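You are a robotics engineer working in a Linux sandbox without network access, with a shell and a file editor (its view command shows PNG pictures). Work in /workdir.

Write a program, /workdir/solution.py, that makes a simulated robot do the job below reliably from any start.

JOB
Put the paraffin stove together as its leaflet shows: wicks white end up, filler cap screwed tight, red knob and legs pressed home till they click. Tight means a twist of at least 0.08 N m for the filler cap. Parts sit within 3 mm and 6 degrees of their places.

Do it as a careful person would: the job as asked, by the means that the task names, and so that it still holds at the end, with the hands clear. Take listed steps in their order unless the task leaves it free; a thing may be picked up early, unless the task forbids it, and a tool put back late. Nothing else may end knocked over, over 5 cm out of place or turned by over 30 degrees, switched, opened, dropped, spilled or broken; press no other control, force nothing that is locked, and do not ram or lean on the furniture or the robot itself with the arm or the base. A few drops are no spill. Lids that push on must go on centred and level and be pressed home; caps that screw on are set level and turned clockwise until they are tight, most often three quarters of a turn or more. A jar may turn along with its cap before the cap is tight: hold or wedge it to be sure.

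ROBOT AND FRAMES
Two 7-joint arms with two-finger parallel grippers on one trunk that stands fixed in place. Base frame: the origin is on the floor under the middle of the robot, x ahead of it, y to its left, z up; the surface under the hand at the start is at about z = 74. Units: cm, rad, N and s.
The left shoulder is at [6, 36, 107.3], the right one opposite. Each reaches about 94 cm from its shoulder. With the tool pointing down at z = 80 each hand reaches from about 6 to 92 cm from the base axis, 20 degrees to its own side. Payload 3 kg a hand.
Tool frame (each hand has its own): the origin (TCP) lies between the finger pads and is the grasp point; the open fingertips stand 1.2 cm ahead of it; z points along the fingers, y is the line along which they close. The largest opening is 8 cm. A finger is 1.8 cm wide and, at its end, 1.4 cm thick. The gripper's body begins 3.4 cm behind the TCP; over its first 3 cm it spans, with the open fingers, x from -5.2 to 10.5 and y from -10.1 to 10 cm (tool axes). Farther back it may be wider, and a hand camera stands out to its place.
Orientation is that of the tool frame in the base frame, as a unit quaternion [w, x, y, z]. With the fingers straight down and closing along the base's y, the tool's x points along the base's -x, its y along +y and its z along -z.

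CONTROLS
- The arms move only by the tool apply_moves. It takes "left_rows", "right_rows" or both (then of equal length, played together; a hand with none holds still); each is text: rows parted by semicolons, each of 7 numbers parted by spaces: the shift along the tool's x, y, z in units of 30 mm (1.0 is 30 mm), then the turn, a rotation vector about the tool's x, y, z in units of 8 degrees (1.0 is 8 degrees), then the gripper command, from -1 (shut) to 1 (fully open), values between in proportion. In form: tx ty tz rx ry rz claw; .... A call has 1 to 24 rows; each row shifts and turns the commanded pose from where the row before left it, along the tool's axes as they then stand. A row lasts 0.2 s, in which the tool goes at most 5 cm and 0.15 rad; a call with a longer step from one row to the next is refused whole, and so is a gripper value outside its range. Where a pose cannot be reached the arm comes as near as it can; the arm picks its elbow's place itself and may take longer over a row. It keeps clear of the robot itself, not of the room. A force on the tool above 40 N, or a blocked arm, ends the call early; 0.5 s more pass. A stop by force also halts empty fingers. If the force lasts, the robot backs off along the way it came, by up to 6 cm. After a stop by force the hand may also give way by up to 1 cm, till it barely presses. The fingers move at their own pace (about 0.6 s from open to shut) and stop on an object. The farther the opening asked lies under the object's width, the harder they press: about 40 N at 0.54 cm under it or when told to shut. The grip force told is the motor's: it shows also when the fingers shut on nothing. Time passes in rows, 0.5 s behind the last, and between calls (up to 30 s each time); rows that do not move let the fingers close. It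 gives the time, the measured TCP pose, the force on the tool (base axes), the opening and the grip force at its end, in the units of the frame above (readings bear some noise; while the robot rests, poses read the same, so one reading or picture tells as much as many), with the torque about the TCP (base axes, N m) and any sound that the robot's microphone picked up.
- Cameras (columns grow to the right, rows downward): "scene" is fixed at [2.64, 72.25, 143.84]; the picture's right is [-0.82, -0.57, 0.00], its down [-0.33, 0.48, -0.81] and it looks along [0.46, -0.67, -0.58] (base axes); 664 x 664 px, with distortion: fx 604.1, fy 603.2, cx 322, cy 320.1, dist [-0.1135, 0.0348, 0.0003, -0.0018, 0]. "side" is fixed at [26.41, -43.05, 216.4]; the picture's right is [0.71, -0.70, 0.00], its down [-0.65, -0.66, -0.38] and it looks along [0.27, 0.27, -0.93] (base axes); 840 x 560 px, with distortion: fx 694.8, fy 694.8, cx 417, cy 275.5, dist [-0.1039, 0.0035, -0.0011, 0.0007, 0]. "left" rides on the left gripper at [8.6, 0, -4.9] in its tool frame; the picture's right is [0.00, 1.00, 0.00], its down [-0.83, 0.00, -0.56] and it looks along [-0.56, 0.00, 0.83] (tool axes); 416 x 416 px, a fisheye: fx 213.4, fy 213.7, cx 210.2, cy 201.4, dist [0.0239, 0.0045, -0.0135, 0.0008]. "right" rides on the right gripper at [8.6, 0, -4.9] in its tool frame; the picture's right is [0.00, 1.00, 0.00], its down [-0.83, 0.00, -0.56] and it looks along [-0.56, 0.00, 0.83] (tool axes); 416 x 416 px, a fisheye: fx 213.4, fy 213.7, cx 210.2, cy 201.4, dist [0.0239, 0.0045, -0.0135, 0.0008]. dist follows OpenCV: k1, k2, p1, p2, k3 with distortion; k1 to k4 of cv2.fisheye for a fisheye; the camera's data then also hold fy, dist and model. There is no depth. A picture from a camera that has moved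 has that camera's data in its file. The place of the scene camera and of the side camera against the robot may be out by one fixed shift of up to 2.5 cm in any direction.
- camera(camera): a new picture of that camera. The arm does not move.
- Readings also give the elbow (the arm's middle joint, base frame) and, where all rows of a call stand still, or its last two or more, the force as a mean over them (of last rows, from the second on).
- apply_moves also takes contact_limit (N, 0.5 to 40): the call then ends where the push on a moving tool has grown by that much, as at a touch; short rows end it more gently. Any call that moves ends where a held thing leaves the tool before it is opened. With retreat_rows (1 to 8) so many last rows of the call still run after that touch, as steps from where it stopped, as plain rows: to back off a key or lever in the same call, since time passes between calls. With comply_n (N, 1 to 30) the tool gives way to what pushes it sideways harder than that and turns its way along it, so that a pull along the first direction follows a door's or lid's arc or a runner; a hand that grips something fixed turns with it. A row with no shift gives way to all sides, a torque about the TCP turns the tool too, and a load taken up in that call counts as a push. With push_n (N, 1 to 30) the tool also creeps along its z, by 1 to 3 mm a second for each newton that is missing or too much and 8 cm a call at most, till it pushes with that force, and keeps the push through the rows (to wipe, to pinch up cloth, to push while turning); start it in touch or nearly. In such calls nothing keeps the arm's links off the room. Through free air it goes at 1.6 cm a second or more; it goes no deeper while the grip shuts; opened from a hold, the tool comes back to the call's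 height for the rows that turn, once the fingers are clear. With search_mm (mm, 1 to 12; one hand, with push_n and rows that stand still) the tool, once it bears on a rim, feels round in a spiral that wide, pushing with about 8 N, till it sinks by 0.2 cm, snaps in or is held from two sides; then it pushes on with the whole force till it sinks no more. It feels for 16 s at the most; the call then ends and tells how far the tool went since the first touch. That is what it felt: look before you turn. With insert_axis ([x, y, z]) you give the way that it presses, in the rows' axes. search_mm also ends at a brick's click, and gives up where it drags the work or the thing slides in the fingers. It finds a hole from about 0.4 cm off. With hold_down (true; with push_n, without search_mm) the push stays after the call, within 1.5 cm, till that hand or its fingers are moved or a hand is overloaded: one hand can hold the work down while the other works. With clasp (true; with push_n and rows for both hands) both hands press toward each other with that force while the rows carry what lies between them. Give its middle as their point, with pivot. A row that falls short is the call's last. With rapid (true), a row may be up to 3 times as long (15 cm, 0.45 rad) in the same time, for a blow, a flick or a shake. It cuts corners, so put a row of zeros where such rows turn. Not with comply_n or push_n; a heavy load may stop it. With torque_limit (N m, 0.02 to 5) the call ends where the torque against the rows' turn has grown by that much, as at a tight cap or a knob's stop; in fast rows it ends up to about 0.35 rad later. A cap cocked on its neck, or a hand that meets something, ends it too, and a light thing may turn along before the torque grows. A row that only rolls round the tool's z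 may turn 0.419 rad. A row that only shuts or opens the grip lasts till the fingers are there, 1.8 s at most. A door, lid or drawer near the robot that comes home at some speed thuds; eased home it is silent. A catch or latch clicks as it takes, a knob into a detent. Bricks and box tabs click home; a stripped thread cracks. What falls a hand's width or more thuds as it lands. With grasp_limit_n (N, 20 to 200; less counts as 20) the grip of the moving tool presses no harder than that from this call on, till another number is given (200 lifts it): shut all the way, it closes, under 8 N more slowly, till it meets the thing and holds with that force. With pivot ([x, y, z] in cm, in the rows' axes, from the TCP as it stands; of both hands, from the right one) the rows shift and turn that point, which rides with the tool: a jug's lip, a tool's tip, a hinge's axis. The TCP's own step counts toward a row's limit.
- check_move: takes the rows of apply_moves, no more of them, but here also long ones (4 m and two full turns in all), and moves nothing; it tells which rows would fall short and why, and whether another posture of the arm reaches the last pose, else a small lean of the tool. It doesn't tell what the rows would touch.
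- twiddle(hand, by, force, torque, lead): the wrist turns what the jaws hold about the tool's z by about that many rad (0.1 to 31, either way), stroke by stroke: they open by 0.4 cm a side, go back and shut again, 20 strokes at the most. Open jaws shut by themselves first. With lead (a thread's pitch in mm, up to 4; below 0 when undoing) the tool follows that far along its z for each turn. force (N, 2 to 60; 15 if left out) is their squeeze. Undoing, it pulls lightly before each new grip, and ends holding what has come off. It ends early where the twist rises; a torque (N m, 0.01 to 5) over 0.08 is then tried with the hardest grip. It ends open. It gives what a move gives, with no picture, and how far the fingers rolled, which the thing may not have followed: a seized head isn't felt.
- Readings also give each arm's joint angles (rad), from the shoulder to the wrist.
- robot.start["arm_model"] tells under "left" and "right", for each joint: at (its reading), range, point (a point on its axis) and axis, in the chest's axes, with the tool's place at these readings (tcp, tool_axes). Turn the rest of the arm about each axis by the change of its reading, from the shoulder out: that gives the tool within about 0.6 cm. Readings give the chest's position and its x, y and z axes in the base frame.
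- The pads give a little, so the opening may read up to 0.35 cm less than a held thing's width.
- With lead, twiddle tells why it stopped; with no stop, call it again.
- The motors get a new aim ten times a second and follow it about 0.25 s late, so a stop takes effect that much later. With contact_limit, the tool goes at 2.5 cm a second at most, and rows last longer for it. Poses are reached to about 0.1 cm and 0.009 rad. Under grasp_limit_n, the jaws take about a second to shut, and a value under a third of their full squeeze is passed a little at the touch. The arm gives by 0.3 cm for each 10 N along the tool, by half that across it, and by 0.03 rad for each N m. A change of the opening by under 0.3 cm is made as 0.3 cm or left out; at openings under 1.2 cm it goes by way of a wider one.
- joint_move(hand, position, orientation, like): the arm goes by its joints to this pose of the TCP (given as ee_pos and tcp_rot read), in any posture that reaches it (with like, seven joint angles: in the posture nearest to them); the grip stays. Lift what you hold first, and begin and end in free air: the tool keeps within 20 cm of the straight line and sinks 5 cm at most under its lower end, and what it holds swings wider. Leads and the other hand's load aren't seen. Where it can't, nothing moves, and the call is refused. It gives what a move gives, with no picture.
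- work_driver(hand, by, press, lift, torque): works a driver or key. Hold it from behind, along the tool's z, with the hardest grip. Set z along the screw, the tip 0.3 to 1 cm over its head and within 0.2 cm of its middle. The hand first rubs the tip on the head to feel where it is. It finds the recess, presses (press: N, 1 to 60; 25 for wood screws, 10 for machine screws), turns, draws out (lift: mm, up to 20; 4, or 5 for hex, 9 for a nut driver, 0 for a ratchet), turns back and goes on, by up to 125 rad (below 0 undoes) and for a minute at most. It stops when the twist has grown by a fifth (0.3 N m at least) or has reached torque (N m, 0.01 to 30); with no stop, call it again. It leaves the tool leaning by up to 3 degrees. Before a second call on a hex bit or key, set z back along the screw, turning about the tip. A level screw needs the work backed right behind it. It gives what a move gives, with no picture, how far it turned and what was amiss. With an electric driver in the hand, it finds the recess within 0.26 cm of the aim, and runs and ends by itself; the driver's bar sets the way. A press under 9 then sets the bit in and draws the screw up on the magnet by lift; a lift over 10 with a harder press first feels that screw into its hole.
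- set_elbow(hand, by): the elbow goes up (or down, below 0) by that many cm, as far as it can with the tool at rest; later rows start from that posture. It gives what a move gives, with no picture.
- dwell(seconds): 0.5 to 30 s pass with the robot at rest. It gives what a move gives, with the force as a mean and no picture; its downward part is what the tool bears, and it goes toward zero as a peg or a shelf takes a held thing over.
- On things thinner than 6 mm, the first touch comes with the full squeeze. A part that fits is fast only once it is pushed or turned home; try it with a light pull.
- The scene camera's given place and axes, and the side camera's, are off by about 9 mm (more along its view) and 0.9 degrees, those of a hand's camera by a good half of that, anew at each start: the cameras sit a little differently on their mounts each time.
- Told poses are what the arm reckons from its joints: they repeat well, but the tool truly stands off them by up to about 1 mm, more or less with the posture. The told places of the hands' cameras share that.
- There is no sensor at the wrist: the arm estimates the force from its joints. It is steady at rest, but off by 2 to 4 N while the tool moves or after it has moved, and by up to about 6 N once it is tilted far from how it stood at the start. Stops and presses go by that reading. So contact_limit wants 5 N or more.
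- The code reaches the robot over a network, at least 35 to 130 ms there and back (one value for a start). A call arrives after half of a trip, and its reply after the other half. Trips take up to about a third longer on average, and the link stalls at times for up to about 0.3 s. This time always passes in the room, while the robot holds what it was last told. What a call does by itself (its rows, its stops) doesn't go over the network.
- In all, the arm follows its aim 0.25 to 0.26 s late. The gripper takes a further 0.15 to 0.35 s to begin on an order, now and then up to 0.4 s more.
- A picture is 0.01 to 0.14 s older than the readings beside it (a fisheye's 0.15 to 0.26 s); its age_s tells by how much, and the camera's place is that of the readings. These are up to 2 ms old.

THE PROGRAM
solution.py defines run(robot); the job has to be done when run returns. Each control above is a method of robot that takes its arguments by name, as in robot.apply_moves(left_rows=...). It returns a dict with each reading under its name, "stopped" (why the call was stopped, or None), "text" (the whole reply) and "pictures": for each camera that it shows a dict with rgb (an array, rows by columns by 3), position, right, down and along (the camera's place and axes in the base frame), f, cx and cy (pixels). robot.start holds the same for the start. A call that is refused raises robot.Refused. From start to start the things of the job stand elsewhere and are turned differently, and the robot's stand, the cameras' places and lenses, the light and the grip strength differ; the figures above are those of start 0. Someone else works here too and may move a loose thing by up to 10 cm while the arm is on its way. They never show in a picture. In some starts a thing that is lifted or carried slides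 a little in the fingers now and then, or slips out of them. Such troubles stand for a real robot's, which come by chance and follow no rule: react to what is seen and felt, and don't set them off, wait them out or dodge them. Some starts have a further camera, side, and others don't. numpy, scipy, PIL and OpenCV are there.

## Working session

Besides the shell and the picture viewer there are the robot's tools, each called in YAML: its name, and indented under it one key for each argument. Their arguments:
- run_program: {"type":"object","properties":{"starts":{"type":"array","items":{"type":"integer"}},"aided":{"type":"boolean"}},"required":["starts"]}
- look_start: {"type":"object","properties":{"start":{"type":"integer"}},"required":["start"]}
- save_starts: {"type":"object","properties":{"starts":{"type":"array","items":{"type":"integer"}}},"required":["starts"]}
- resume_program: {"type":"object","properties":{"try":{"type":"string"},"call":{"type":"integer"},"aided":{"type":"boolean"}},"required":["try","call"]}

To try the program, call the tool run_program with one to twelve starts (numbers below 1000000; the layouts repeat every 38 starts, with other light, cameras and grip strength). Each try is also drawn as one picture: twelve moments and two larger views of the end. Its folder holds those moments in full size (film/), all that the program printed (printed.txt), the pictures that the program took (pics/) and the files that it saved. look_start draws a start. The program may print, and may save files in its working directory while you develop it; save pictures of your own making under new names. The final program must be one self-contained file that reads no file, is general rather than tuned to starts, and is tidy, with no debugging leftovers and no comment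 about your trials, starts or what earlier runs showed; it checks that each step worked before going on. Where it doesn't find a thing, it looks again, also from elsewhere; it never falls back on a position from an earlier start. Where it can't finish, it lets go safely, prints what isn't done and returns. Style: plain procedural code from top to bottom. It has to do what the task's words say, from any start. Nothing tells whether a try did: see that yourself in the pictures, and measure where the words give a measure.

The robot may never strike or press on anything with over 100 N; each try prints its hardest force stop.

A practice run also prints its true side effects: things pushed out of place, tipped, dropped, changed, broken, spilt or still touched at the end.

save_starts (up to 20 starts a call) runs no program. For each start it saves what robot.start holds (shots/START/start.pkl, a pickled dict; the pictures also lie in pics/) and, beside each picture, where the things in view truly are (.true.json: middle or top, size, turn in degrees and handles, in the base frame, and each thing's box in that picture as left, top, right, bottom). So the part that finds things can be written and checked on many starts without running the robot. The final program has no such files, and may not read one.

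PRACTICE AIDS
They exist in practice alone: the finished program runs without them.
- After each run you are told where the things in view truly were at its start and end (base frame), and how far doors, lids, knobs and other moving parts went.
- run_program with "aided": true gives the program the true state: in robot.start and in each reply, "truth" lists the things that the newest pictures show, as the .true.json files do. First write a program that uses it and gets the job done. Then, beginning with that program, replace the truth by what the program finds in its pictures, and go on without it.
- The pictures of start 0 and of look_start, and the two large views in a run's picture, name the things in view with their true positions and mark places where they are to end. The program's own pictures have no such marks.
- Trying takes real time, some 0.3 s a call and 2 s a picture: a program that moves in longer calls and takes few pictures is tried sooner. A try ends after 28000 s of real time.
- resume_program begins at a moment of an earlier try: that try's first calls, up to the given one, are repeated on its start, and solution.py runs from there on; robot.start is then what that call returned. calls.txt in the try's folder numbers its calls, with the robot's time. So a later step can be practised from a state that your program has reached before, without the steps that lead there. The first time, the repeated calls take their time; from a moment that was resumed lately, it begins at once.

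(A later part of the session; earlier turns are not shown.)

```bash
cd /workdir; cat src/d_tank.py src/e_parts.py src/f_find.py
```

```text
# ---------------------------------------------------------------- the tank, the board and the leaflet

def tank_silhouette(eye):
    """Where the lines of sight graze the tank's rounded upper or lower edge."""
    middles, tangents, normals = circle(UP * 4.38, 10.85, 90)
    for upper in (True, False):
        out, up = ((eye - middles) * normals).sum(1), eye[2] - middles[:, 2]
        slope = np.arctan2(up, out) - np.arccos(1.0 / np.maximum(np.hypot(out, up), 1.0))
        middles[upper & (slope < 0), 2] = 1.27
    normals = normals * np.cos(slope)[:, None] + UP * np.sin(slope)[:, None]
    return middles + normals, tangents, normals


def tank_outline(eye):
    done = state['done']
    curves = [('green', 1, *tank_silhouette(eye))]
    if ('heat shield', 0) not in done:
        curves.append(('green', -1, *circle(UP * 6.32, 7.67, 70)))
    for k, tube in enumerate(TUBES):
        if ('wick', k) not in done and ('inner sleeve', 0) not in done:
            curves.append(('light', 'line', *circle(polar(tube), 0.70, 12)))
    for k, socket in enumerate(SOCKETS):
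        if ('leg', k) not in done:
            curves.append(('light', 'line', *circle(polar(socket), 0.845, 20)))
    if ('filler cap', 0) not in done:
        curves.append(('light', 1, *circle(polar(NECK), 0.76, 16)))
    if ('red knob', 0) not in done:
        curves.append(('green', -1, *circle(polar(SPINDLE) - UP * 1.4, 0.85, 16)))
    for name, k in done if ('inner sleeve', 0) in done else ():
        if name in ('filler cap', 'red knob', 'leg'):
            foot = at_height(polar(PARTS[name]['places'][k]), PARTS[name].get('home', PARTS[name]['seat']))
            curves += [(*curve[:2], curve[2] + foot, *curve[3:]) for curve in outline_of(name, on_wood=True)(eye - foot)]
    return curves


def tank_middle(shots):
    """Where a green ring round a grey or covered middle shows best, and how well."""
    marks = [('green', 5.3, 1.0, (8.3, 11.2)), ('green', 5.3, -0.5, (0.0, 7.0)), ('wood', 5.3, -1.0, (0.0, 7.0))]
    score, middle, _ = hunt(shots, marks, grid((62, 0), (42, 56)))[0]
    return middle, score


def tank_yaw(shots, middle):
    """The yaw that puts the neck and the spindle on the spots that are neither green nor grey."""
    ring = circle(at_height(middle, BOARD + 5.7), 1.0, 360)[2]
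    profile = np.zeros(360)
    for shot in shots:
        spots = ramp(tint(shot, 'green'), 0.05, -0.05) * np.maximum(ramp(tint(shot, 'brass'), 0.0, 0.3), layer(shot, 'red'))
        for radius in (9.8, 10.2, 10.6):
            profile += sample(spots * shot['clear'], project(shot, at_height(middle, BOARD + 5.7) + radius * ring))
    profile = sum(np.roll(profile, k) for k in range(-4, 5))
    score = np.sqrt(np.roll(profile, -int(NECK[1]))) + np.sqrt(np.roll(profile, -int(SPINDLE[1])))
    return math.radians(np.argmax(score) + 0.5)


def white_balance(shots, middle):
    """The gains that give the board round the tank its usual colour."""
    ring = circle(middle, 15.0, 120)[0]
    colours = np.concatenate([sample(shot['rgb'] * (layer(shot, 'wood') * shot['clear'] > 0.9)[..., None],
                                     project(shot, ring)) for shot in shots])
    colours = colours[(colours[:, 0] > 60) & (colours[:, 0] < 250)]
    lightest = colours[colours[:, 1] / colours[:, 0] >= np.median(colours[:, 1] / colours[:, 0])]
    return np.float32(WOOD / np.median(lightest / lightest.sum(1, keepdims=True), 0))


def board_outline(eye):
    curves = []
    for k in range(4):
        normal, along = flat(k * math.pi / 2), flat((k + 1) * math.pi / 2)
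        middle, half = normal * BOARD_HALF[k % 2], 0.95 * along * BOARD_HALF[1 - k % 2]
        curves.append(stroke(middle - half, middle + half, normal, int(norm(half))))
    edge = joined(curves)
    return [('light', 1, *only(edge, ~facing(eye, edge)))]


def find_board(shots):
    a, b = BOARD_HALF
    bands = [((a - 2, a, -b, b), (a, a + 2, -b, b)), ((-a, 2 - a, -b, b), (-a - 2, -a, -b, b)),
             ((-a, a, b - 2, b), (-a, a, b, b + 2)), ((-a, a, -b, 2 - b), (-a, a, -b - 2, -b))]
    marks = [('light', 0.0, weight, shape) for band in bands for weight, shape in zip((1.0, -1.0), band)]
    points = grid(state['tank'][0], (32, 66))
    under_tank = (np.abs(points - state['tank'][0])[..., :2] < [10, 18]).all(-1)
    _, middle, yaw = hunt(shots, marks, points, np.radians(np.arange(-10, 11, 1.0)), under_tank)[0]
    p, R = fit(shots, board_outline, (at_height(middle, BOARD), spun(yaw)), [1, 1, 0.001, 1e-4, 1e-4, 0.02])[0]
    return at_height(p, BOARD), spun(bearing(R[:, 0]))


def find_leaflet(shots):
    """The middle of the leaflet's foot and the way it leans."""
    points = grid(state['tank'][0] + vec(20, -20, 0), (30, 55))
    marks = [('pale', TABLE - BOARD, 1.0, (0, 2, -20, 20)), ('wood', TABLE - BOARD, 1.0, (-2, 0, -20, 20)),
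             ('wood', TABLE - BOARD, -1.0, (0, 2, -20, 20)), ('wood', TABLE - BOARD, 0.3, (0, 2, 22, 26))]
    behind_board = ((points - state['board'][0]) @ state['board'][1])[..., 0] > BOARD_HALF[0]
    _, foot, yaw = hunt(shots, marks, points, np.radians(np.arange(-15, 16, 2.0)), behind_board)[0]
    return at_height(foot, TABLE), spun(yaw)


def view_pose(target, yaw, ahead, above, lean=(0.0, 0.0)):
    """A pose from which the target lies so far towards the camera's side of the fingers and so far beyond them."""
    R = upright(yaw) @ turn([*lean, 0.0])
    return target - R[:, 0] * ahead - R[:, 2] * above, R


# ---------------------------------------------------------------- the parts
# A part's own frame has its origin in the middle of its lower end and z along its axis.

def pan_outline(eye):
    curves = [cylinder(eye, 10.64, 0.0, 1.7, 90)]
    for z in (0.0, 1.7):
        points, tangents, normals = rim = circle(UP * z, 10.22, 90)
        curves.append(only((points, tangents, -normals), facing(eye, rim) == (z > 0)))
    for k in range(3):
        boss = 9.2 * flat(k * THIRD)
        points, tangents, normals = cylinder(eye - boss, 1.1, 0.0, 1.17, 20, sides=2)
        curves.append(only((points + boss, tangents, normals), np.linalg.norm((points + boss)[:, :2], axis=1) < 9.3))
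        curves.append(circle(boss + UP * 1.17, 0.42, 8))
        along = flat((k + 0.5) * THIRD)
        for normal in (np.cross(UP, along), np.cross(along, UP)):
            z = 0.86 if eye @ normal > 0.19 else 2.7
            curves.append(stroke(3.8 * along + 0.19 * normal + UP * z, 8.5 * along + 0.19 * normal + UP * z, normal, 10))
    return [('light', -1, *joined(curves))]


def leg_outline(eye, bare):
    shaft = cylinder(eye, 0.58, 0.15 if bare else 2.5, 11.0, 24, (bare, False), 16)
    step = only(cylinder(eye, 0.5, 11.0, 11.12, 24, (False, True), 1), slice(0, 12))
    step = only(step, np.abs(step[0] @ unit(np.cross(UP, eye))) > 0.42)
    return joined([shaft, step, cylinder(eye, 0.35, 11.5, 12.2, 0, sides=2), cylinder(eye, 0.18, 12.5, 12.6, 12, (False, True), 1)])


def wick_outline(eye, bare):
    collar = circle(UP * 3.7, 0.45, 24)
    collar = only((*collar[:2], np.tile(UP, (24, 1))), facing(eye, collar))
    if bare:
        sides = 'any', 1, *joined([cylinder(eye, 0.4, 0.1, 1.0, 24, (True, False), 1), cylinder(eye, 0.49, 0.8, 3.5, 0)])
    else:
        sides = 'brass', 1, *cylinder(eye, 0.49, 1.6, 3.5, 12, (False, False), 6)
    return [sides, ('brass', 1, *collar), ('brass', -1, *cylinder(eye, 0.38, 3.9, 4.7, 16, (False, True), 2))]


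def outline_of(name, bare=False, on_wood=False):
    """A part's outline; bare adds the lower end, which a rack or a guide would hide."""
    def outline(eye):
        if name == 'filler cap':
            shape = cylinder(eye, 1.44, 0.08, 1.72, 36, sides=3)
            return [('brass', 1, *shape), ('any', 1, *shape)]
        if name == 'red knob':
            return [('red', 1, *cylinder(eye, 1.3, 0.0, 1.85, 36, sides=3))]
        if name == 'wick':
            return wick_outline(eye, bare)
        if name == 'leg':
            return [('light' if on_wood and not bare else 'any', -1, *leg_outline(eye, bare))]
        if name == 'inner sleeve':
            shape = cylinder(eye, 2.8, 0.0, 8.14, 40, (True, False), 12)
            lid = circle(UP * 8.14, 2.8, 40)
            return [('any', 1, *shape), ('brass', -1, *only(lid, (eye[2] > 10.0) | facing(eye, lid)))]
        if name == 'outer sleeve':
            return [('blue', 'line', *circle(UP * 8.19, 5.145, 70)), ('any', 1, *cylinder(eye, 5.22, 0.0, 8.0, 50, (True, False)))]
        if name == 'heat shield':
            return [('blue', 'line', *circle(UP * 9.5, 7.32, 80)), ('green', 1, *cylinder(eye, 7.35, 0.0, 9.0, 60, (True, False)))]
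        return pan_outline(eye)
    return outline


def spot(name, z, inner, around):
    return [(name, z, 1.0, (0.0, inner)), (name, z, -1.0, (around, around + 0.7))]


def hoop(name, z, radius, width):
    return [(name, z, 1.0, (radius - width, radius + width)), (name, z, -0.5, (radius + 1.2, radius + 2.0)),
            (name, z, -0.5, (radius - 2.0, radius - 1.2))]


def bar(name, z, length, width):
    return [(name, z, 1.0, (-length, length, -width, width)), (name, z, -0.5, (-length, length, width + 1.0, width + 1.7)),
            (name, z, -0.5, (-length, length, -width - 1.7, -width - 1.0)),
            (name, z, -0.25, (length + 1.0, length + 1.7, -width, width)),
            (name, z, -0.25, (-length - 1.7, -length - 1.0, -width, width))]


# In the order of the leaflet. radius, height, wall: its size; places: where it belongs on the tank;
# seat, entry: the height of its lower end above the tank's foot when it is home and when it meets its guide;
# width: the opening when it is held; grips: the heights to hold it at; beside: where, if not on its axis;
# standing, lying: the marks by which it is found; sure: the share of its edges that have to be seen.
PARTS = {
    'filler cap': dict(radius=1.5, height=1.8, places=[NECK], seat=5.6, home=5.25, entry=6.4, caught=0.3, hover=4.0, width=2.85, grips=(1.45, 1.75),
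                       standing=spot('brass', 0.5, 1.0, 2.4), sure=0.4),
    'red knob': dict(radius=1.35, height=1.85, places=[SPINDLE], seat=5.5, entry=6.8, caught=1.15, hover=4.5, width=2.7, grips=(1.45, 1.75),
                     standing=spot('red', 0.5, 1.0, 2.4), sure=0.4),
    'wick': dict(radius=0.5, height=4.7, places=TUBES, seat=6.35, entry=7.8, caught=1.25, hover=7.0, width=0.86, grips=(3.2, 3.6, 4.1),
                 standing=spot('pale', 4.4, 0.31, 0.9) + spot('brass', 2.5, 0.31, 1.5),
                 rod=('brass', 3.7), rack=(2.2, 2.2, 1.2), level_grips=(2.6, 3.2), sure=0.4),
    'inner sleeve': dict(radius=2.85, height=8.6, places=[MIDDLE], seat=6.4, entry=7.8, caught=0.4, hover=7.0, width=5.63, grips=(7.2, 6.2),
                         standing=spot('pale', 8.2, 2.4, 3.6), lying=bar('pale', 2.2, 3.9, 2.2), sure=0.4),
    'outer sleeve': dict(radius=5.25, height=8.2, wall=0.25, places=[MIDDLE], seat=6.35, entry=7.2, caught=0.8, hover=11.0, width=0.3,
                         grips=(7.2,), beside=[(0, 5.12), (0, -5.12)], standing=hoop('rim', 7.9, 5.15, 0.3), sure=0.3),
    'heat shield': dict(radius=7.42, height=9.5, wall=0.25, places=[MIDDLE], seat=6.35, entry=7.2, caught=0.8, hover=11.0, width=0.3,
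                        grips=(8.5,), beside=[(0, 7.28), (0, -7.28)],
                        standing=hoop('pale', 9.2, 7.3, 0.3) + [('green', 4.5, 0.5, (7.0, 7.6))], sure=0.3),
    'leg': dict(radius=0.6, height=12.6, places=SOCKETS, seat=5.2, entry=7.2, caught=1.5, hover=5.0, width=1.14, grips=(9.7, 10.3, 11.0),
                standing=[mark for z in (3.5, 7.0, 10.5) for mark in spot('dark', z, 0.31, 1.5)],
                rod=('dark', 12.0), rack=(2.05, 2.75, 2.0), level_grips=(6.3, 7.5, 9.0), sure=0.4),
    'pan support': dict(radius=10.65, height=2.75, wall=0.45, places=[MIDDLE], seat=16.35, entry=17.8, caught=0.5, hover=4.5, width=0.38,
                        grips=(2.0,), beside=[(4.3, 0), (-4.3, 0), (5.8, 0), (-5.8, 0)],
                        standing=hoop('dark', 0.8, 10.45, 0.3), sure=0.35),
}
SQUAT = ('filler cap', 'red knob')
RACKED = ('wick', 'leg')
CLICKING = ('red knob', 'leg')


def seat_of(item):
    name, k = item
    return at_height(on_tank(PARTS[name]['places'][k]), state['tank'][0][2] + PARTS[name]['seat'])


def home_of(item):
    """A part's pose on the stove; the bosses of the pan support lie over the sockets."""
    return seat_of(item), state['tank'][1] @ spun(math.radians(SOCKETS[0][1]))


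def middle_of(name, pose):
    return pose[0] + pose[1][:, 2] * PARTS[name]['height'] / 2


def tilt_of(pose):
    return angle(UP, pose[1][:, 2])


def flipped(name, pose):
    return pose[0] + pose[1][:, 2] * PARTS[name]['height'], pointing(-pose[1][:, 2])


def has_fallen(name, pose):
    return name in RACKED and tilt_of(pose) > 0.1


def is_on_stove(pose):
    return norm((pose[0] - state['tank'][0])[:2]) < 11.0 and pose[0][2] > BOARD + 3.0


def outline_at(name, pose):
    return outline_of(name, has_fallen(name, pose), not is_on_stove(pose))


# ---------------------------------------------------------------- finding the parts
# state['loose'] holds, for each kind of part, the poses of those that are not on the stove yet.

LEVEL = [1.0, 1.0, 0.02, 1e-3, 1e-3, 0.3]
FREE = [1.0, 1.0, 0.5, 0.3, 0.3, 0.3]


def past_edge(point):
    """How far a point lies outside the board, and the way out."""
    p, R = state['board']
    local = (point - p) @ R
    over = np.abs(local[:2]) - BOARD_HALF
    k = int(np.argmax(over))
    return over[k], R[:, k] * np.sign(local[k])


def across_edge(name, point, z, yaw):
    """The pose of a part that stands on both the table and the board's edge, with its axis at height z over the point."""
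    radius, height = PARTS[name]['radius'] - 0.05, PARTS[name]['height']
    over, out = past_edge(point)
    tilts = np.linspace(math.asin((BOARD - TABLE) / (2 * radius)), 0.7, 200)
    feet = (BOARD - TABLE) / np.tan(tilts) - radius * np.cos(tilts)
    steady = np.minimum.accumulate(feet + height / 2 * np.sin(tilts)) > 0
    tilt = tilts[np.argmin(np.abs(feet + z * np.sin(tilts) - over) + FAR * ~steady)]
    foot = at_height(point - out * z * math.sin(tilt), TABLE + radius * math.sin(tilt))
    return foot, turn(np.cross(UP, out) * tilt) @ spun(yaw)


def standing_poses(name, point, yaw=0.0):
    """The ways a part can stand with its middle near a point: on the board, on the table or across the edge."""
    radius = PARTS[name]['radius']
    over = past_edge(point)[0]
    poses = [(at_height(point, BOARD), spun(yaw))] if over < 1.0 else []
    if over > radius - 1.0:
        poses.append((at_height(point, TABLE), spun(yaw)))
    if -0.7 < over < radius + 1.5 and name not in RACKED:
        poses.append(across_edge(name, point, PARTS[name]['height'] * (0.5 if name in SQUAT else 0.9), yaw))
    return poses


def lying_pose(name, point, heading):
    level = BOARD if past_edge(point)[0] < 0 else TABLE
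    middle = at_height(point, level + PARTS[name]['radius'] - 0.03)
    return middle - flat(heading) * PARTS[name]['height'] / 2, pointing(flat(heading))


def fit_part(shots, name, pose, slack, reaches=(6, 4, 3, 2, 2)):
    """Fits a part's pose; a round part does not turn about its own axis."""
    about = middle_of(name, pose), np.eye(3)
    pose, quality = fit(shots, outline_at(name, pose), pose, slack, reaches, screens_but(name), about)
    return (pose if name == 'pan support' else (pose[0], pointing(pose[1][:, 2]))), quality


def screens_but(name):
    """The cylinders that can hide something: the tank and the big parts."""
    screens = [(state['tank'][0], UP, 11.3, 5.3)]
    for other in ('inner sleeve', 'outer sleeve', 'heat shield'):
        if other != name and (other, 0) in state['done']:
            screens.append((seat_of((other, 0)), UP, PARTS[other]['radius'] + 0.1, PARTS[other]['height']))
    return screens


def fit_resting(shots, name, pose):
    """Fits a part that rests as the first guess does; a pose in which it could not stay counts for less."""
    radius, height = PARTS[name]['radius'], PARTS[name]['height']
    pose, quality = fit_part(shots, name, pose, LEVEL)
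    slanting = 0.03 < tilt_of(pose) < 1.0
    for _ in range(2 * slanting):
        pose = across_edge(name, middle_of(name, pose), height / 2, bearing(pose[1][:, 0]))
        pose, quality = fit_part(shots, name, pose, LEVEL, (4, 3, 2, 2))
    over = past_edge(middle_of(name, pose))[0]
    if slanting:
        can_stay = -0.3 < over < radius + 0.8
    elif placed(pose, hull_of(name))[:, 2].min() > BOARD - 0.5:
        can_stay = over < 0.3
    else:
        can_stay = over > min(radius, height / 2) - 0.25
    return pose, quality * (1.0 - 0.05 * slanting if can_stay else 0.7)


def best_pose(shots, name, guesses):
    """The best of several first guesses; a part that fits none of them well may lean on something else."""
    pose, quality = max((fit_resting(shots, name, guess) for guess in guesses), key=lambda result: result[1])
    if name not in RACKED:
        free, better = fit_part(shots, name, pose, FREE, (4, 3, 2, 2))
        if better > quality + (0.25 if name in SQUAT else 0.08):
            return free, better
    return pose, quality


def guesses_at(name, point):
    yaws = np.arange(8) * THIRD / 8 if name == 'pan support' else [0.0]
    guesses = [guess for yaw in yaws for guess in standing_poses(name, point, yaw)]
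    if name in SQUAT:
        guesses += [lying_pose(name, point, heading) for heading in np.arange(4) * math.pi / 4]
    return guesses


def agreement(shots, colour, points):
    """The share of the pictures that show a kind of surface at the points; one or two alone count for less."""
    total, count = 0.0, 0.0
    for shot in shots:
        pixels = project(shot, points).astype(np.float32)
        seen = cv2.remap(shot['clear'], pixels, None, cv2.INTER_LINEAR)
        total, count = total + seen * cv2.remap(layer(shot, colour), pixels, None, cv2.INTER_LINEAR), count + seen
    return total / np.maximum(count, 2.2 + 0.1 * len(shots))


def leaning_in(shots, name, hole):
    """First guesses for a wick or leg that leans in a hole of its rack."""
    slopes = grid((0, 0), (7.2, 7.2)) / 8.0 + UP
    deepest = PARTS[name]['rack'][2]
    ways, mouth = slopes / np.linalg.norm(slopes, axis=-1, keepdims=True), hole + UP * (deepest + 0.1)
    scores = sum(agreement(shots, colour, mouth + ways * (z - 1.0)) for colour, z, weight, _ in PARTS[name]['standing'] if weight > 0)
    way = ways.reshape(-1, 3)[np.argmax(cv2.blur(scores, (3, 3)))]
    return [(mouth - way * depth, pointing(way)) for depth in np.arange(0.2, deepest + 0.1, 0.5)] * bool(scores.max() > 0.7)


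def best_rod(cloud, radius, length):
    """The points that make up the rod with the most points in it and the fewest close round it."""
    pairs = cloud[np.random.default_rng(0).integers(len(cloud), size=(2, 40000))]
    spans = np.linalg.norm(pairs[0] - pairs[1], axis=1)
    best, most = np.zeros(len(cloud), bool), 0.0
    for start, end in zip(*pairs[:, (spans > 0.55 * length) & (spans < length)][:, :1500]):
        ways = cloud - (start + end) / 2
        along = ways @ unit(end - start)
        across = np.sqrt(np.abs((ways * ways).sum(1) - along ** 2)) + FAR * (np.abs(along) > 0.65 * length)
        score = np.sum(across < radius + 0.15) - 0.5 * np.sum(np.abs(across - radius - 1.0) < 0.4)
        if score > most:
            best, most = across < radius + 0.15, score
    return best


def rods_in(cloud, radius, length):
    """Lists of first guesses for the rods that a cloud of points holds."""
    found = []
    while len(found) < 5 and len(cloud) > 20:
        rod = cloud[best_rod(cloud, radius, length)]
        if len(rod) < 5 * length:
            break
        axis = np.linalg.svd(rod - rod.mean(0), full_matrices=False)[2][0]
        middle = rod.mean(0) + axis * np.percentile((rod - rod.mean(0)) @ axis, [3, 97]).mean()
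        found.append([(middle - way * (length / 2 + slide), pointing(way)) for way in (axis, -axis) for slide in (0, -0.5, 0.5)])
        cloud = cloud[distances(cloud, np.array([solid(found[-1][0], length, 0.0)])) > 1.0]
    return found


def fallen_rods(shots, name, points, allowed, standing):
    """The poses and qualities of wicks or legs that lean or lie in any way."""
    part = PARTS[name]
    colour, length = part['rod']
    solids = np.array([*room(*state['loose'][name])] + [solid(pose, part['height'], 0.9) for pose in standing])
    cloud = np.vstack([points[allowed & (agreement(shots, colour, points + UP * z) > 0.7)] + UP * z
                       for z in np.arange(TABLE + CELL, BOARD + 3.0 + length / 2, CELL)])
    cloud = cloud[::1 + len(cloud) // 30000]
    groups = rods_in(cloud[distances(cloud, solids) > 0.15], part['radius'], length)
    groups += [leaning_in(shots, name, hole) for kind, hole in state['racks']
               if kind == name and all(norm(hole - pose[0]) > 1.0 for pose in standing)]
    found = []
    for guesses in filter(None, groups):
        fits = [fit_part(shots, name, guess, FREE, (8, 6, 4, 3, 2, 2)) for guess in guesses]
        pose, quality = max(fits, key=lambda result: result[1])
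        note('rod', name, middle_of(name, pose), round(math.degrees(tilt_of(pose))), [round(q, 2) for _, q in fits])
        lowest = placed(pose, hull_of(name))[:, 2].min()
        ground = BOARD if past_edge(middle_of(name, pose))[0] < 0 and lowest > BOARD - 0.5 else TABLE
        if TABLE - 0.4 < lowest < BOARD + 2.6:
            found.append((raised(pose, max(0.0, ground - lowest)), quality - 0.12))
    return found


def missing(name):
    return len(PARTS[name]['places']) - sum(item[0] == name for item in state['done'])


def distinct(name, found):
    """Of (pose, quality, score) entries the surest for each place, the surest first."""
    kept = []
    for entry in sorted(found, key=lambda entry: -entry[1] * entry[2]):
        ways = [middle_of(name, entry[0]) - middle_of(name, other[0]) for other in kept]
        if all(norm(way[:2]) > 2.0 * PARTS[name]['radius'] for way in ways):
            kept.append(entry)
    return kept


def candidates(shots, name, middle, reach):
    """The poses round a middle at which the pictures show this kind of part, as (pose, quality, score)."""
    part = PARTS[name]
    points = grid(at_height(middle, BOARD), np.add(reach, part['radius'] + 4.0))
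    on_board = np.abs((points - state['board'][0]) @ state['board'][1])
    allowed = (on_board[..., 0] < BOARD_HALF[0] + 16) & (on_board[..., 1] < BOARD_HALF[1] + 14)
    allowed &= (np.abs(points - middle)[..., :2] <= reach).all(-1)
    allowed &= np.linalg.norm((points - state['tank'][0])[..., :2], axis=-1) > 11.0 + part['radius']
    on_leaflet = (points - state['leaflet'][0]) @ state['leaflet'][1]
    allowed &= (on_leaflet[..., 0] < 1.5 - part['radius']) | (np.abs(on_leaflet[..., 1]) > 21.0)
    wanted = missing(name)
    spots = hunt(shots, part['standing'], points, allowed=allowed, count=wanted + 3 + 5 * (name in RACKED))
    usual = max(spots[wanted - 1][0], 0.05)
    found = [(*best_pose(shots, name, guesses_at(name, point)), score) for score, point, _ in spots if score > 0.5 * usual]
    for pose in state['loose'][name]:
        if (np.abs(middle_of(name, pose) - middle)[:2] <= reach).all():
            found.append((*fit_part(shots, name, pose, FREE if has_fallen(name, pose) else LEVEL), 0.7 * usual))
    if 'lying' in part:
        for score, point, heading in hunt(shots, part['lying'], points, np.arange(18) * math.pi / 18, allowed, 3):
            found.append((*best_pose(shots, name, [lying_pose(name, point, heading + k * math.pi) for k in (0, 1)]), score))
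    standing = [pose for pose, quality, _ in distinct(name, found) if quality > 0.52 and tilt_of(pose) < 0.1]
    if name in RACKED and len(standing) < wanted:
        found += [(*result, usual) for result in fallen_rods(shots, name, points, allowed, standing)]
    return distinct(name, found)
```

```bash
cd /workdir; cat src/g_room.py src/h_plan.py src/i_look.py
```

```text
# ---------------------------------------------------------------- room to move
# A solid is a row of numbers: its foot, its axes, its length, its inner and outer radius and its two half widths.

def solid(pose, length, outer=FAR, inner=-FAR, half=(FAR, FAR)):
    return np.r_[pose[0], pose[1].ravel(), length, inner, outer, half]


def solids_of(name, pose):
    part = PARTS[name]
    if name != 'pan support':
        return [solid(pose, part['height'], part['radius'], part['radius'] - part.get('wall', FAR))]
    pieces = [solid(pose, 1.75, part['radius'], part['radius'] - part['wall'])]
    for k in range(3):
        fin = (k + 0.5) * THIRD
        pieces.append(solid(compose(pose, (9.2 * flat(k * THIRD), EYE)), 1.2, 1.1))
        pieces.append(solid(compose(pose, (6.7 * flat(fin), spun(fin))), part['height'], half=(3.7, 0.2)))
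    return pieces


def room(*without):
    """Everything that is known to stand on the table, apart from the loose parts at the given poses."""
    solids = [solid((UP * (TABLE - 30), EYE), 30.0)]
    if 'board' in state:
        solids.append(solid(raised(state['board'], -5.0), 5.0, half=BOARD_HALF))
        solids.append(solid(compose(state['leaflet'], (0 * UP, turn([0, 0.56, 0]))), 31.0, half=(1.0, 22.0)))
    if 'tank' in state:
        solids += [solid(state['tank'], height, radius) for radius, height in ((12.0, 5.2), (7.8, 7.0), (2.35, 7.7))]
        for places, radius in ((TUBES, 0.8), (SOCKETS, 1.0), ([NECK], 1.1), ([SPINDLE], 0.5)):
            solids += [solid((at_height(on_tank(place), BOARD), EYE), place[2], radius) for place in places]
    for name, point in state['racks']:
        solids.append(solid((point, state['board'][1]), PARTS[name]['rack'][2], half=PARTS[name]['rack'][:2]))
    for item in state['done']:
        solids += solids_of(item[0], home_of(item))
    for name, poses in state['loose'].items():
        solids += [piece for pose in poses if all(pose is not other for other in without) for piece in solids_of(name, pose)]
    return np.array(solids)


def distances(points, solids):
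    """How far each point is from the nearest solid."""
    return each_distance(points, solids).min(0)


def each_distance(points, solids):
    u, v, h = np.moveaxis((points - solids[:, None, :3]) @ solids[:, 3:12].reshape(-1, 3, 3), -1, 0)
    length, inner, outer, a, b = solids[:, 12:].T[..., None]
    r = np.hypot(u, v)
    return np.maximum.reduce([inner - r, r - outer, np.abs(u) - a, np.abs(v) - b, -h, h - length])


def block(*bounds):
    """Points on a box's faces, so close together that no leg fits between them."""
    points = corners(*[np.linspace(low, high, math.ceil((high - low) / 1.3) + 1) for low, high in bounds])
    return points[np.isclose(points[:, :, None], bounds).any((1, 2))]


FINGER = np.array([[x, share * np.interp(z, [-2.3, -0.5], [2.7, 1.4]), z] for x in (-0.9, 0.0, 0.9)
                   for share in (0.0, 0.5, 1.0) for z in (1.2, 0.6, 0.0, -0.5, -1.1, -1.7, -2.3, -2.9)])
BODY = np.vstack([block((-2, 2), (-10.3, 10.3), (-11.1, -3.4)), block((-3.2, 3.2), (-5, 5), (-11.1, -6)),
                  block((-5.25, -3), (-1.6, 1.6), (-8.1, -4.2)), block((7.2, 11), (-1.9, 1.9), (-8.2, -4.6)),
                  block((3.2, 7.1), (-1.3, 1.3), (-9.2, -6.6))])
BALLS = np.array([[0, 0, -12, 4.9], [0, 0, -16, 4.9], [0, 0, -21, 5.5], [0, 6.5, -13, 3.0], [0, -6.5, -13, 3.0]])


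def fingers(gap):
    return np.vstack([(FINGER + [0, gap / 2, 0]) * [1, side, 1] for side in (-1, 1)])


def placed(pose, points):
    return pose[0] + points @ pose[1].T


def body_room(hand, pose, solids):
    """The least distance of the hand's body and the wrist from the solids."""
    balls = np.vstack([placed(pose, BALLS[:, :3]), wrist(hand, pose)])
    least = (distances(balls, solids) - [*BALLS[:, 3], 7.0]).min()
    near = each_distance(placed(pose, BODY[::16]), solids).min(1) < 7.5
    return min(least, distances(placed(pose, BODY), solids[near]).min() if near.any() else 3.0)


def hull_of(name):
    """Points on a part's rims and sides, in its own frame."""
    radius, height = PARTS[name]['radius'], PARTS[name]['height']
    return np.vstack([circle(UP * z, radius, 6 + int(2 * radius))[0] for z in np.linspace(0, height, 4)])


def carried(hand):
    """The fingers and what they hold, as points in the tool's frame."""
    points = fingers(max(state['jaws'][hand], float(read(hand, 'opening'))))
    return np.vstack([points, placed(state['held'][1], hull_of(state['held'][0]))]) if state['held'] else points


def route(hand, start, end, points, solids):
    """The corners of a way up, across and down that keeps clear of the solids."""
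    def is_clear(pose):
        below = placed(pose, np.vstack([points, BODY]))[:, 2].min() < CRUISE
        return not below and distances(placed(pose, points), solids).min() > 2.7 and body_room(hand, pose, solids) > 2.0

    for z in np.arange(CRUISE + 1.5, 125.0, 1.5):
        first, last = (raised(pose, max(0.0, z - pose[0][2])) for pose in (start, end))
        if all(is_clear(pose) for pose in [first] + between(hand, first, last, 2.5, 0.25)):
            break
    return [first, first, last, last, end]


def glide(hand, pose):
    """Goes over everything that is known; on the way down it stops at anything that is not."""
    way = route(hand, tool(hand), pose, carried(hand), room())
    move(hand, *way[:-1], step=3.0 if state['held'] else 4.5)
    if way[-2][0][2] > pose[0][2] + 0.01:
        lower(hand, pose, 1.5, 16)


def is_aloft(pose):
    return pose[0][2] > ALOFT - 1.0


def aloft(hand, pose):
    """A pose high in free air, on the way from the shoulder to the given one."""
    p = at_height(shoulder(hand) + 45.0 * flat(bearing(pose[0] - shoulder(hand))), ALOFT)
    return pose if is_aloft(pose) else (p, upright(yaw_and_lean(hand, pose)[0]))


def wound_up(hand):
    return abs(read(hand, 'joint angles')[2]) > 1.1


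def unwind(hand, pose):
    """Goes by the joints to a pose aloft and ends with the elbow upright."""
    way, yaw = bearing(pose[0] - shoulder(hand)), yaw_and_lean(hand, pose)[0]
    call('joint_move', hand=hand, position=list(pose[0]), orientation=list(np.roll(Rotation.from_matrix(pose[1]).as_quat(), 1)),
         like=[-SIDE[hand] * way, -0.2, 0.0, 2.1, 0.0, 1.4, SIDE[hand] * (yaw - way)])
    note('unwind', read(hand, 'joint angles'), tool(hand)[0], state['held'] and state['held'][0], state['reading']['stopped'])
    if state['reading']['stopped']:
        raise Trouble(state['reading']['stopped'])


def go(hand, pose):
    """Goes to a pose; long ways are made by the joints, since straight ones wind the arm up."""
    if is_aloft(pose) or is_aloft(tool(hand)) or wound_up(hand):
        if not is_aloft(tool(hand)):
            glide(hand, aloft(hand, tool(hand)))
        try_to(unwind, hand, aloft(hand, pose))
    if misses(hand, pose) > 0.15:
        glide(hand, pose)


def park(hand):
    """Brings the hand well away from the work, or high up if the other one needs the room before its shoulder."""
    x, y, z = (33.0, 30.0, 150.0) if hand in state['held high'] else (32.0, 56.0, ALOFT + 2.0)
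    rest = vec(x, y * SIDE[hand], z), DOWN
    if misses(hand, rest) > 3.0:
        go(hand, rest)


def use(hand):
    """Takes the other hand out of the way and makes this one ready."""
    park(OTHER[hand])
    state['hand'] = hand
    if wound_up(hand):
        go(hand, aloft(hand, tool(hand)))


def nearer_hand(point):
    return min(SIDE, key=lambda hand: norm(point - shoulder(hand)))


def view(hand, pose):
    """Takes a picture from the pose, or from the nearest one that is free and in reach."""
    solids = room()
    for _ in range(60):
        inward = unit(at_height(shoulder(hand) - pose[0], 0.0))
        if not 23.0 < stretch(hand, pose) < 69.0:
            pose = pose[0] + inward * np.sign(stretch(hand, pose) - 46.0), pose[1]
        elif min(distances(placed(pose, carried(hand)), solids).min(), body_room(hand, pose, solids)) < 2.5:
            pose = raised(pose, 1.0)
    use(hand)
    go(hand, pose)
    return look(hand)


# ---------------------------------------------------------------- choosing a grip
# A grip is the tool's pose in the frame of the part; the tool may lean about the line along which the fingers close.

def grip_of(beside, height, lean, back):
    R = DOWN @ turn([0.0, lean, 0.0])
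    return vec(*beside, height) - back * R[:, 2], R


def shallowness(name, height, lying):
    """A cost for grips that take in less of a part than the best one does, or in which a lying leg would sag."""
    short = abs(height - (7.0 if lying and name == 'leg' else PARTS[name]['grips'][0]))
    return short + 4.0 * short ** 2 * (name in SQUAT)


def grips_for(name, source, target):
    """The ways to hold a part, as (cost, beside, height, lean, back), the cheapest first."""
    part = PARTS[name]
    lying = [tilt_of(pose) > 1.0 for pose in (source, target)]
    heights, backs = part['grips'], (0.0, 0.25, 0.5, 0.8) if any(lying) or name in SQUAT else (0.0,)
    if any(lying) and name in RACKED:
        heights, backs = part['level_grips'], (0.0, 0.5, 0.9, 1.1, 1.2, 1.3, 1.4, 1.5, 1.6, 1.68)
    besides = [(0, 0), (0.45, 0), (-0.45, 0)] if name in SQUAT and not any(lying) else part.get('beside', [(0, 0)])
    if all(lying):
        heights = [part['height'] / 2 + shift for shift in ((0.0, -1.3, 1.0) if name in RACKED else (0.0,))]
        leans = [(2.0 * abs(lean), math.pi / 2 + lean) for lean in (0.0, -0.3, 0.3, -0.6, 0.6)]
    elif any(lying):
        leans = [(0.0, lean) for lean in (0.8, 0.95, 1.1, 1.3)] + [(0.0, 0.6)] * lying[1]
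    else:
        leans = [(2.0 * lean, lean) for lean in [0.0, 0.15, 0.3, 0.5] + [0.7, 0.9] * (name in RACKED)]
    return sorted({(cost + shallowness(name, height + back, any(lying)) + (0.5 * bool(j) if name in SQUAT else 0.1 * j), beside, height, sign * lean, back)
                   for cost, lean in leans for sign in (-1, 1) for height in heights
                   for j, beside in enumerate(besides) for back in backs
                   if (back - 1.2) * abs(math.tan(lean)) <= 0.5})


def pose_cost(hand, pose, gap, solids, own):
    """How awkward a pose is; the fingers, open by gap, have to get there from above past the part's own solids."""
    if pose[1][2, 2] > -0.22 or abs(pose[1][2, 1]) > 0.65 or not 21.5 < stretch(hand, pose) < 71.3:
        return math.inf
    twist = abs(yaw_and_lean(hand, pose)[0] - easy_yaw(hand, pose[0]))
    if twist > 2.5 or bend(hand, pose) < -0.3:
        return math.inf
    tips = distances(placed(raised(pose, 0.35), fingers(gap)), solids).min() if gap else 1.0
    lowest = distances(placed(pose, fingers(gap)), solids).min() if tips < 0.6 else 0.2
    inside = placed(pose, corners((-0.8, 0.8), np.linspace(-0.5, 0.5, 9) * (gap or 0.0), (0.9,)))
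    if lowest < 0.03 or gap and ((distances(inside, solids) < 0.03) & (distances(inside, own) > 0.05)).any():
        return math.inf
    if gap and distances(np.vstack([placed(raised(pose, 0.7 * k), fingers(gap)) for k in range(1, 5)]), own).min() < 0.15:
        return math.inf
    body, near_part = body_room(hand, pose, solids), body_room(hand, pose, own)
    if body < 0.4 or near_part < 0.25:
        return math.inf
    return (0.25 * max(0.0, abs(stretch(hand, pose) - 46.5) - 20.5) + 2.0 * max(0.0, 0.4 - bend(hand, pose)) + 0.1 * twist ** 2
            + 0.4 * angle(-UP, pose[1][:, 2]) + 3.0 * max(0.0, 0.6 - tips) + 1.5 * max(0.0, 1.5 - body)
            + max(0.0, 0.8 - near_part) + 15.0 * max(0.0, 0.15 - lowest))


def tried_before(pose):
    """A cost for poses like those that have led to trouble with this part."""
    return sum(max(0.0, 1.5 - 2.0 * norm(turn_of(R.T @ pose[1]))) for p, R in state['tried'] if norm(p - pose[0]) < 2.0)


def ways_to_hold(hand, name, pose, grip, gap, solids, sweeps=(0.0,)):
    """The three best turns of a grip about the part's axis, as (cost, pose of the tool)."""
    own = np.array(solids_of(name, pose))
    spins = (np.arange(3) + 0.5) * THIRD if name == 'pan support' else np.arange(36) * math.pi / 18
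    if name == 'pan support' and grip[0][0] < 0:
        spins = spins + math.pi
    ways = []
    for spin in spins:
        poses = [compose((pose[0], pose[1] @ spun(spin - sweep)), grip) for sweep in sweeps]
        ways.append((max(pose_cost(hand, each, gap, solids, own) for each in poses) + tried_before(poses[0]), poses[0]))
    return sorted((way for way in ways if way[0] < math.inf), key=lambda way: way[0])[:3]


def open_gap(name):
    return min(8.0, PARTS[name]['width'] + (3.0 if 'wall' in PARTS[name] else 1.7 if name != 'inner sleeve' else 3.0))


def ways_home(hand, name, home, grip, solids):
    """The walls of the sleeves leave no more room between them than the fingers take."""
    return ways_to_hold(hand, name, home, grip, None if 'wall' in PARTS[name] else PARTS[name]['width'] + 1.0, solids)


def ways_down(hand, name, target, beside, height, lean, back, solids):
    """A squat part may be let go a little short of its resting pose, since it tips the rest of the way."""
    lying = tilt_of(target) > 1.0
    plumb = math.copysign(lying * math.pi / 2, lean)
    for left in (0.0, 0.15, 0.3) + (0.45, 0.62) * (not lying) if name in SQUAT else (0.0,):
        grip = grip_of(beside, height, lean + np.clip(plumb - lean, -left, left), back)
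        rest = raised(target, PARTS[name]['radius'] * math.sin(left))
        ways = ways_to_hold(hand, name, rest, grip, PARTS[name]['width'] + 1.0, solids)
        if ways or left >= abs(plumb - lean):
            return [(cost + 2.0 * left, pose) for cost, pose in ways]
    return []


def plans(name, source, target, final, known=None):
    """Ways to take a part from one pose to another, as (cost, hand, grip, pick pose, put pose), the best first.

    known keeps the ways of picking it up from one call to the next.
    """
    solids, found, known = room(source), [], {} if known is None else known
    if tilt_of(source) > 2.4:
        source, target = flipped(name, source), flipped(name, target)
    for cost, *hold in grips_for(name, source, target):
        grip = grip_of(*hold)
        if len(found) > 12 and cost > min(plan[0] for plan in found):
            break
        for hand in SIDE:
            if (hand, *hold) not in known:
                known[(hand, *hold)] = ways_to_hold(hand, name, source, grip, open_gap(name), solids)
            picks = known[(hand, *hold)]
            if picks:
                puts = ways_home(hand, name, target, grip, solids) if final else ways_down(hand, name, target, *hold, solids)
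                found += [(cost + a + b + 0.01 * norm(pick[0] - shoulder(hand)), hand, grip, pick, put)
                          for a, pick in picks for b, put in puts]
    return sorted(found, key=lambda plan: plan[0])


def way_home(hand, item):
    """The tool's pose for the seat, with the part held as it is."""
    name, inside = state['held']
    grip = inverse(inside)
    if name == 'pan support':
        grip = compose((0 * UP, spun(-bearing(grip[0]))), grip)
    for _, put in ways_home(hand, name, home_of(item), grip, room()):
        if in_reach(hand, [raised(put, PARTS[name]['hover']), put]):
            return put
    raise Trouble('the %s cannot reach its place as it is held' % name)


def hover_over(name, source, pick):
    """The pose over the grip at which the fingers are clear of the part."""
    top = placed(source, hull_of(name))[:, 2].max()
    return raised(pick, top + 2.0 - placed(pick, fingers(open_gap(name)))[:, 2].min())


def workable(name, source, found, hover):
    """The first of the plans whose whole way the arm can go."""
    for plan in found[:40]:
        _, hand, grip, pick, put = plan
        over, load = hover_over(name, source, pick), placed(inverse(grip), hull_of(name))
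        way = route(hand, pick, raised(put, hover), np.vstack([fingers(PARTS[name]['width']), load]), room(source))
        if norm((pick[0] - shoulder(OTHER[hand]))[:2]) < 32.0:
            state['held high'].add(OTHER[hand])
        use(hand)
        if is_aloft(tool(hand)) and norm(tool(hand)[0] - aloft(hand, pick)[0]) > 5.0:
            go(hand, aloft(hand, pick))
        if in_reach(hand, [raised(over, max(0.0, CRUISE + 3.0 - over[0][2])), pick, *way[1::2], put]):
            return plan
    return None


def free_spots(name, source):
    """Free places on the board that both hands can get at, the best first."""
    part = PARTS[name]
    size = part['radius'] if name in SQUAT or tilt_of(source) < 1.0 else math.hypot(part['radius'], part['height'] / 2)
    xs, ys = (np.arange(size + 2.0 - half, half - size - 2.0, 1.5) for half in BOARD_HALF)
    points = placed(state['board'], corners(xs, ys, (1.0,)))
    space = distances(points, room(source)[2:]) - size
    far = np.max([np.linalg.norm(points - shoulder(hand), axis=1) for hand in SIDE], 0)
    scores = np.minimum(space, 6.0) - 0.3 * np.maximum(far, 70.0) - 0.02 * np.linalg.norm(points - source[0], axis=1)
    spots = []
    for k in np.argsort(-scores):
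        if space[k] > 1.2 and len(spots) < 12 and all(norm(points[k] - spot) > 6.0 for spot in spots):
            spots.append(points[k])
    return [at_height(spot, BOARD) for spot in spots]


def leads_on(item, target, spots):
    """Tells whether a part that rests at the target can be taken to the stove or, if squat and lying, stood up."""
    name, known = item[0], {}
    if name in SQUAT and tilt_of(target) > 1.0:
        return any(plans(name, target, (spot, EYE), False, known) for spot in spots[:4])
    return any(plan[0] < 9.0 for plan in plans(name, target, home_of(item), True))


def plan_rest(item, source):
    """A plan that sets the part down on the board, on its way to the stove, and its pose there."""
    name, spots, known = item[0], free_spots(item[0], source), {}
    standing = [[(spot, EYE)] for spot in spots]
    lying = [[lying_pose(name, spot, k * math.pi / 6) for k in range(12)] for spot in spots]
    if tilt_of(source) > 2.4:
        choices = lying + [[flipped(name, (spot, EYE))] for spot in spots if norm(spot - source[0]) > 8.0]
    elif tilt_of(source) > 1.0 or name in RACKED:
        choices = standing * (name in SQUAT) + lying
    else:
        choices = standing
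    for targets in choices:
        options = [(plans(name, source, target, False, known), target) for target in targets]
        for found, target in sorted((option for option in options if option[0]), key=lambda option: option[0][0][0]):
            plan = (tilt_of(source) > 2.4 or leads_on(item, target, spots)) and workable(name, source, found, 3.0)
            if plan:
                return [(plan, target)]
    return []


# ---------------------------------------------------------------- looking round

def eye_pose(eye, yaw, lean):
    R = upright(yaw) @ turn([0.0, lean, 0.0])
    return eye - R @ LENS, R


def sweep(hand, middle, round_):
    """Pictures of one side of the table; every round takes them from other places."""
    shift = 5.0 * flat(2.4 * round_) * (round_ > 0)
    views = [(-16, 16, 0.0), (-12, 42, 0.0), (2, 54, -1.1), (6, 28, 0.0), (-4, 16, 0.9)]
    return [view(hand, eye_pose(vec(middle[0] + x, middle[1] + y * SIDE[hand], 106.0) + shift, yaw * SIDE[hand], 0.3))
            for x, y, yaw in views]


def fit_tank(shots, mount=False):
    """Finds the tank anew, wherever it stands; tells whether it was seen."""
    middle, _ = tank_middle(shots)
    guess = at_height(middle, BOARD), spun(tank_yaw(shots, middle))
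    screens = [(at_height(middle, foot[2]), *rest) for foot, *rest in screens_but(None)[1:]] if state['done'] else []
    pose, quality = fit(shots, tank_outline, guess, [2, 2, 0.02, 1e-3, 1e-3, 0.1], (16, 12, 8, 6, 4, 3, 2, 2, 2),
                        screens, mount=mount)
    note('tank', pose[0], round(bearing(pose[1][:, 0]), 3), round(quality, 2))
    if quality > 0.4:
        state['tank'] = pose
    return quality > 0.4


def calibrate(hand, middle):
    """Looks at the tank from five sides, to learn where it stands and how the camera sits on the hand."""
    side = SIDE[hand]
    views = [(0.0, 6, 13, 0.0), (-1.2 * side, 5, 9, 0.0), (0.0, 0, 9, 0.4), (side, 5, 9, 0.0), (0.0, 3, 7, 0.0)]
    for round_ in range(4):
        state['mount'][hand] = np.zeros(6)
        shots = [view(hand, view_pose(at_height(middle, BOARD + 7.0), yaw + 0.15 * round_, ahead, above, (0.0, lean)))
                 for yaw, ahead, above, lean in views]
        if (fit_tank(shots, mount=True) and norm((state['tank'][0] - middle)[:2]) < 5.0
                and all(fit([shot], tank_outline, state['tank'], [1e-3] * 6, (2,))[1] > 0.45 for shot in shots)):
            state['balance'][hand] = white_balance(shots, state['tank'][0])
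            return
        middle = tank_middle(shots + sweep(hand, middle, round_))[0]
    raise Trouble('the tank was not found')


def take_stock(shots, name, middle, reach, doubt=1.0):
    """Replaces what is known of the parts of one kind round a middle by what the pictures show."""
    others = [pose for pose in state['loose'][name] if (np.abs(middle_of(name, pose) - middle)[:2] > reach).any()]
    found = candidates(shots, name, middle, reach)
    note('stock', name, *['%s t%.2f q%.2f s%.2f;' % (pose[0].round(2).tolist(), tilt_of(pose), q, s) for pose, q, s in found[max(0, missing(name) - 1):missing(name) + 1]])
    seen = [pose for pose, quality, _ in found if quality > doubt * PARTS[name]['sure']
            and all(norm(pose[0] - other[0]) > 2.0 for other in others)][:missing(name)]
    state['loose'][name] = (seen + others)[:missing(name)]
    for pose in seen if name in RACKED else ():
        if tilt_of(pose) < 0.1 and past_edge(pose[0])[0] < -1.0 and all(norm(pose[0] - point) > 1.0 for _, point in state['racks']):
            state['racks'].append((name, at_height(pose[0], BOARD)))
    return seen


def survey():
    """Looks over the whole table; a part that it does not show is still looked for where it was."""
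    shots = sweep('right', state['tank'][0], state['surveys']) + sweep('left', state['tank'][0], state['surveys'])
    state['surveys'] += 1
    if not refit_tank(shots):
        fit_tank(shots)
    if 'board' not in state:
        state['board'] = find_board(shots)
        state['leaflet'] = find_leaflet(shots)
    for name in filter(missing, PARTS):
        before = state['loose'][name]
        seen = take_stock(shots, name, state['board'][0], np.add(BOARD_HALF, 17.0), 0.9 if name in RACKED else 0.55)
        unseen = [pose for pose in before if all(norm(pose[0] - other[0]) > 2.0 for other in seen)]
        state['loose'][name] = (seen + unseen)[:missing(name)]


def end_roughness(shot, name, pose, z):
    """How uneven an end of a lying part looks, and how squarely the camera sees it."""
    radius = PARTS[name]['radius']
    disc = placed(pose, np.vstack([circle(UP * z, share * radius, 16)[0] for share in (0.1, 0.3, 0.5, 0.7)]))
    pixels = project(shot, disc)
    square = unit(camera(shot)[0] - disc.mean(0)) @ pose[1][:, 2] * (1 if z else -1)
    light = np.log(sample(shot['rgb'], pixels).sum(1) + 20.0)
    return float(light.std()), max(0.0, square - 0.2) * (sample(shot['clear'], pixels).min() > 0.9)


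def closed_end_up(hand, name, pose):
    """A lying part's pose with z towards its closed end, which is plain where the open one is not."""
    middle, axis, height = middle_of(name, pose), pose[1][:, 2], PARTS[name]['height']
    vote = 0.0
    for sign in (-1, 1):
        yaw = easy_yaw(hand, middle) + np.clip(wrap(bearing(-sign * axis) - easy_yaw(hand, middle)), -2.4, 2.4)
        shot = view(hand, view_pose(middle + sign * axis * height / 2, yaw, 0.0, 4.0))
        for z in (0.0, height):
            roughness, weight = end_roughness(shot, name, pose, z)
            note('end', sign, z, round(roughness, 3), round(weight, 2))
            vote += weight * math.log(roughness / 0.08 + 0.1) * (-1 if z else 1)
    return pose if vote > 0 else flipped(name, pose)


def look_closely(name, pose):
    """Looks at a part from three sides; returns its pose if it is there."""
    middle = middle_of(name, pose)
    hand = nearer_hand(middle)
    top = at_height(middle, placed(pose, hull_of(name))[:, 2].max())
    shots = [view(hand, view_pose(top, easy_yaw(hand, middle) + yaw, 1.0, 6.0 + 0.6 * PARTS[name]['radius']))
             for yaw in (-1.7, 0.0, 1.7)]
    seen = take_stock(shots, name, middle, (12.0, 12.0))
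    near = [k for k, other in enumerate(seen) if norm((middle_of(name, other) - middle)[:2]) < 2.5]
    if not near:
        return None
    pose = seen[near[0]]
    pose = flipped(name, pose) if tilt_of(pose) > 2.4 and name in SQUAT else pose
    if tilt_of(pose) > 1.0 and name not in RACKED:
        p, R = closed_end_up(hand, name, pose)
        fits = [fit_part(shots, name, (p + slide * R[:, 2], R), LEVEL) for slide in (0.0, -0.6, 0.6)]
        pose = max(fits, key=lambda result: result[1])[0]
    elif name in SQUAT and min(end_roughness(shot, name, pose, PARTS[name]['height'])[0] for shot in shots) > 0.12:
        note('NOTE upside down', [end_roughness(shot, name, pose, PARTS[name]['height'])[0] for shot in shots])
        pose = flipped(name, pose)
    state['loose'][name][near[0]] = pose
    return pose


def locate(name, attempt):
    """The pose of the part to take next: one that leans comes first, one that lies last."""
    for _ in range(6):
        known = sorted(state['loose'][name], key=lambda pose: (
            2 * (tilt_of(pose) > 1.0) - has_fallen(name, pose), round(norm(pose[0] - state['tank'][0]))))
        if not known:
            survey()
            continue
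        pose = known[attempt // 3 % len(known)]
        if name not in RACKED or attempt or has_fallen(name, pose):
            pose = look_closely(name, pose)
        if pose:
            return pose
    raise Trouble('no %s was found' % name)
```

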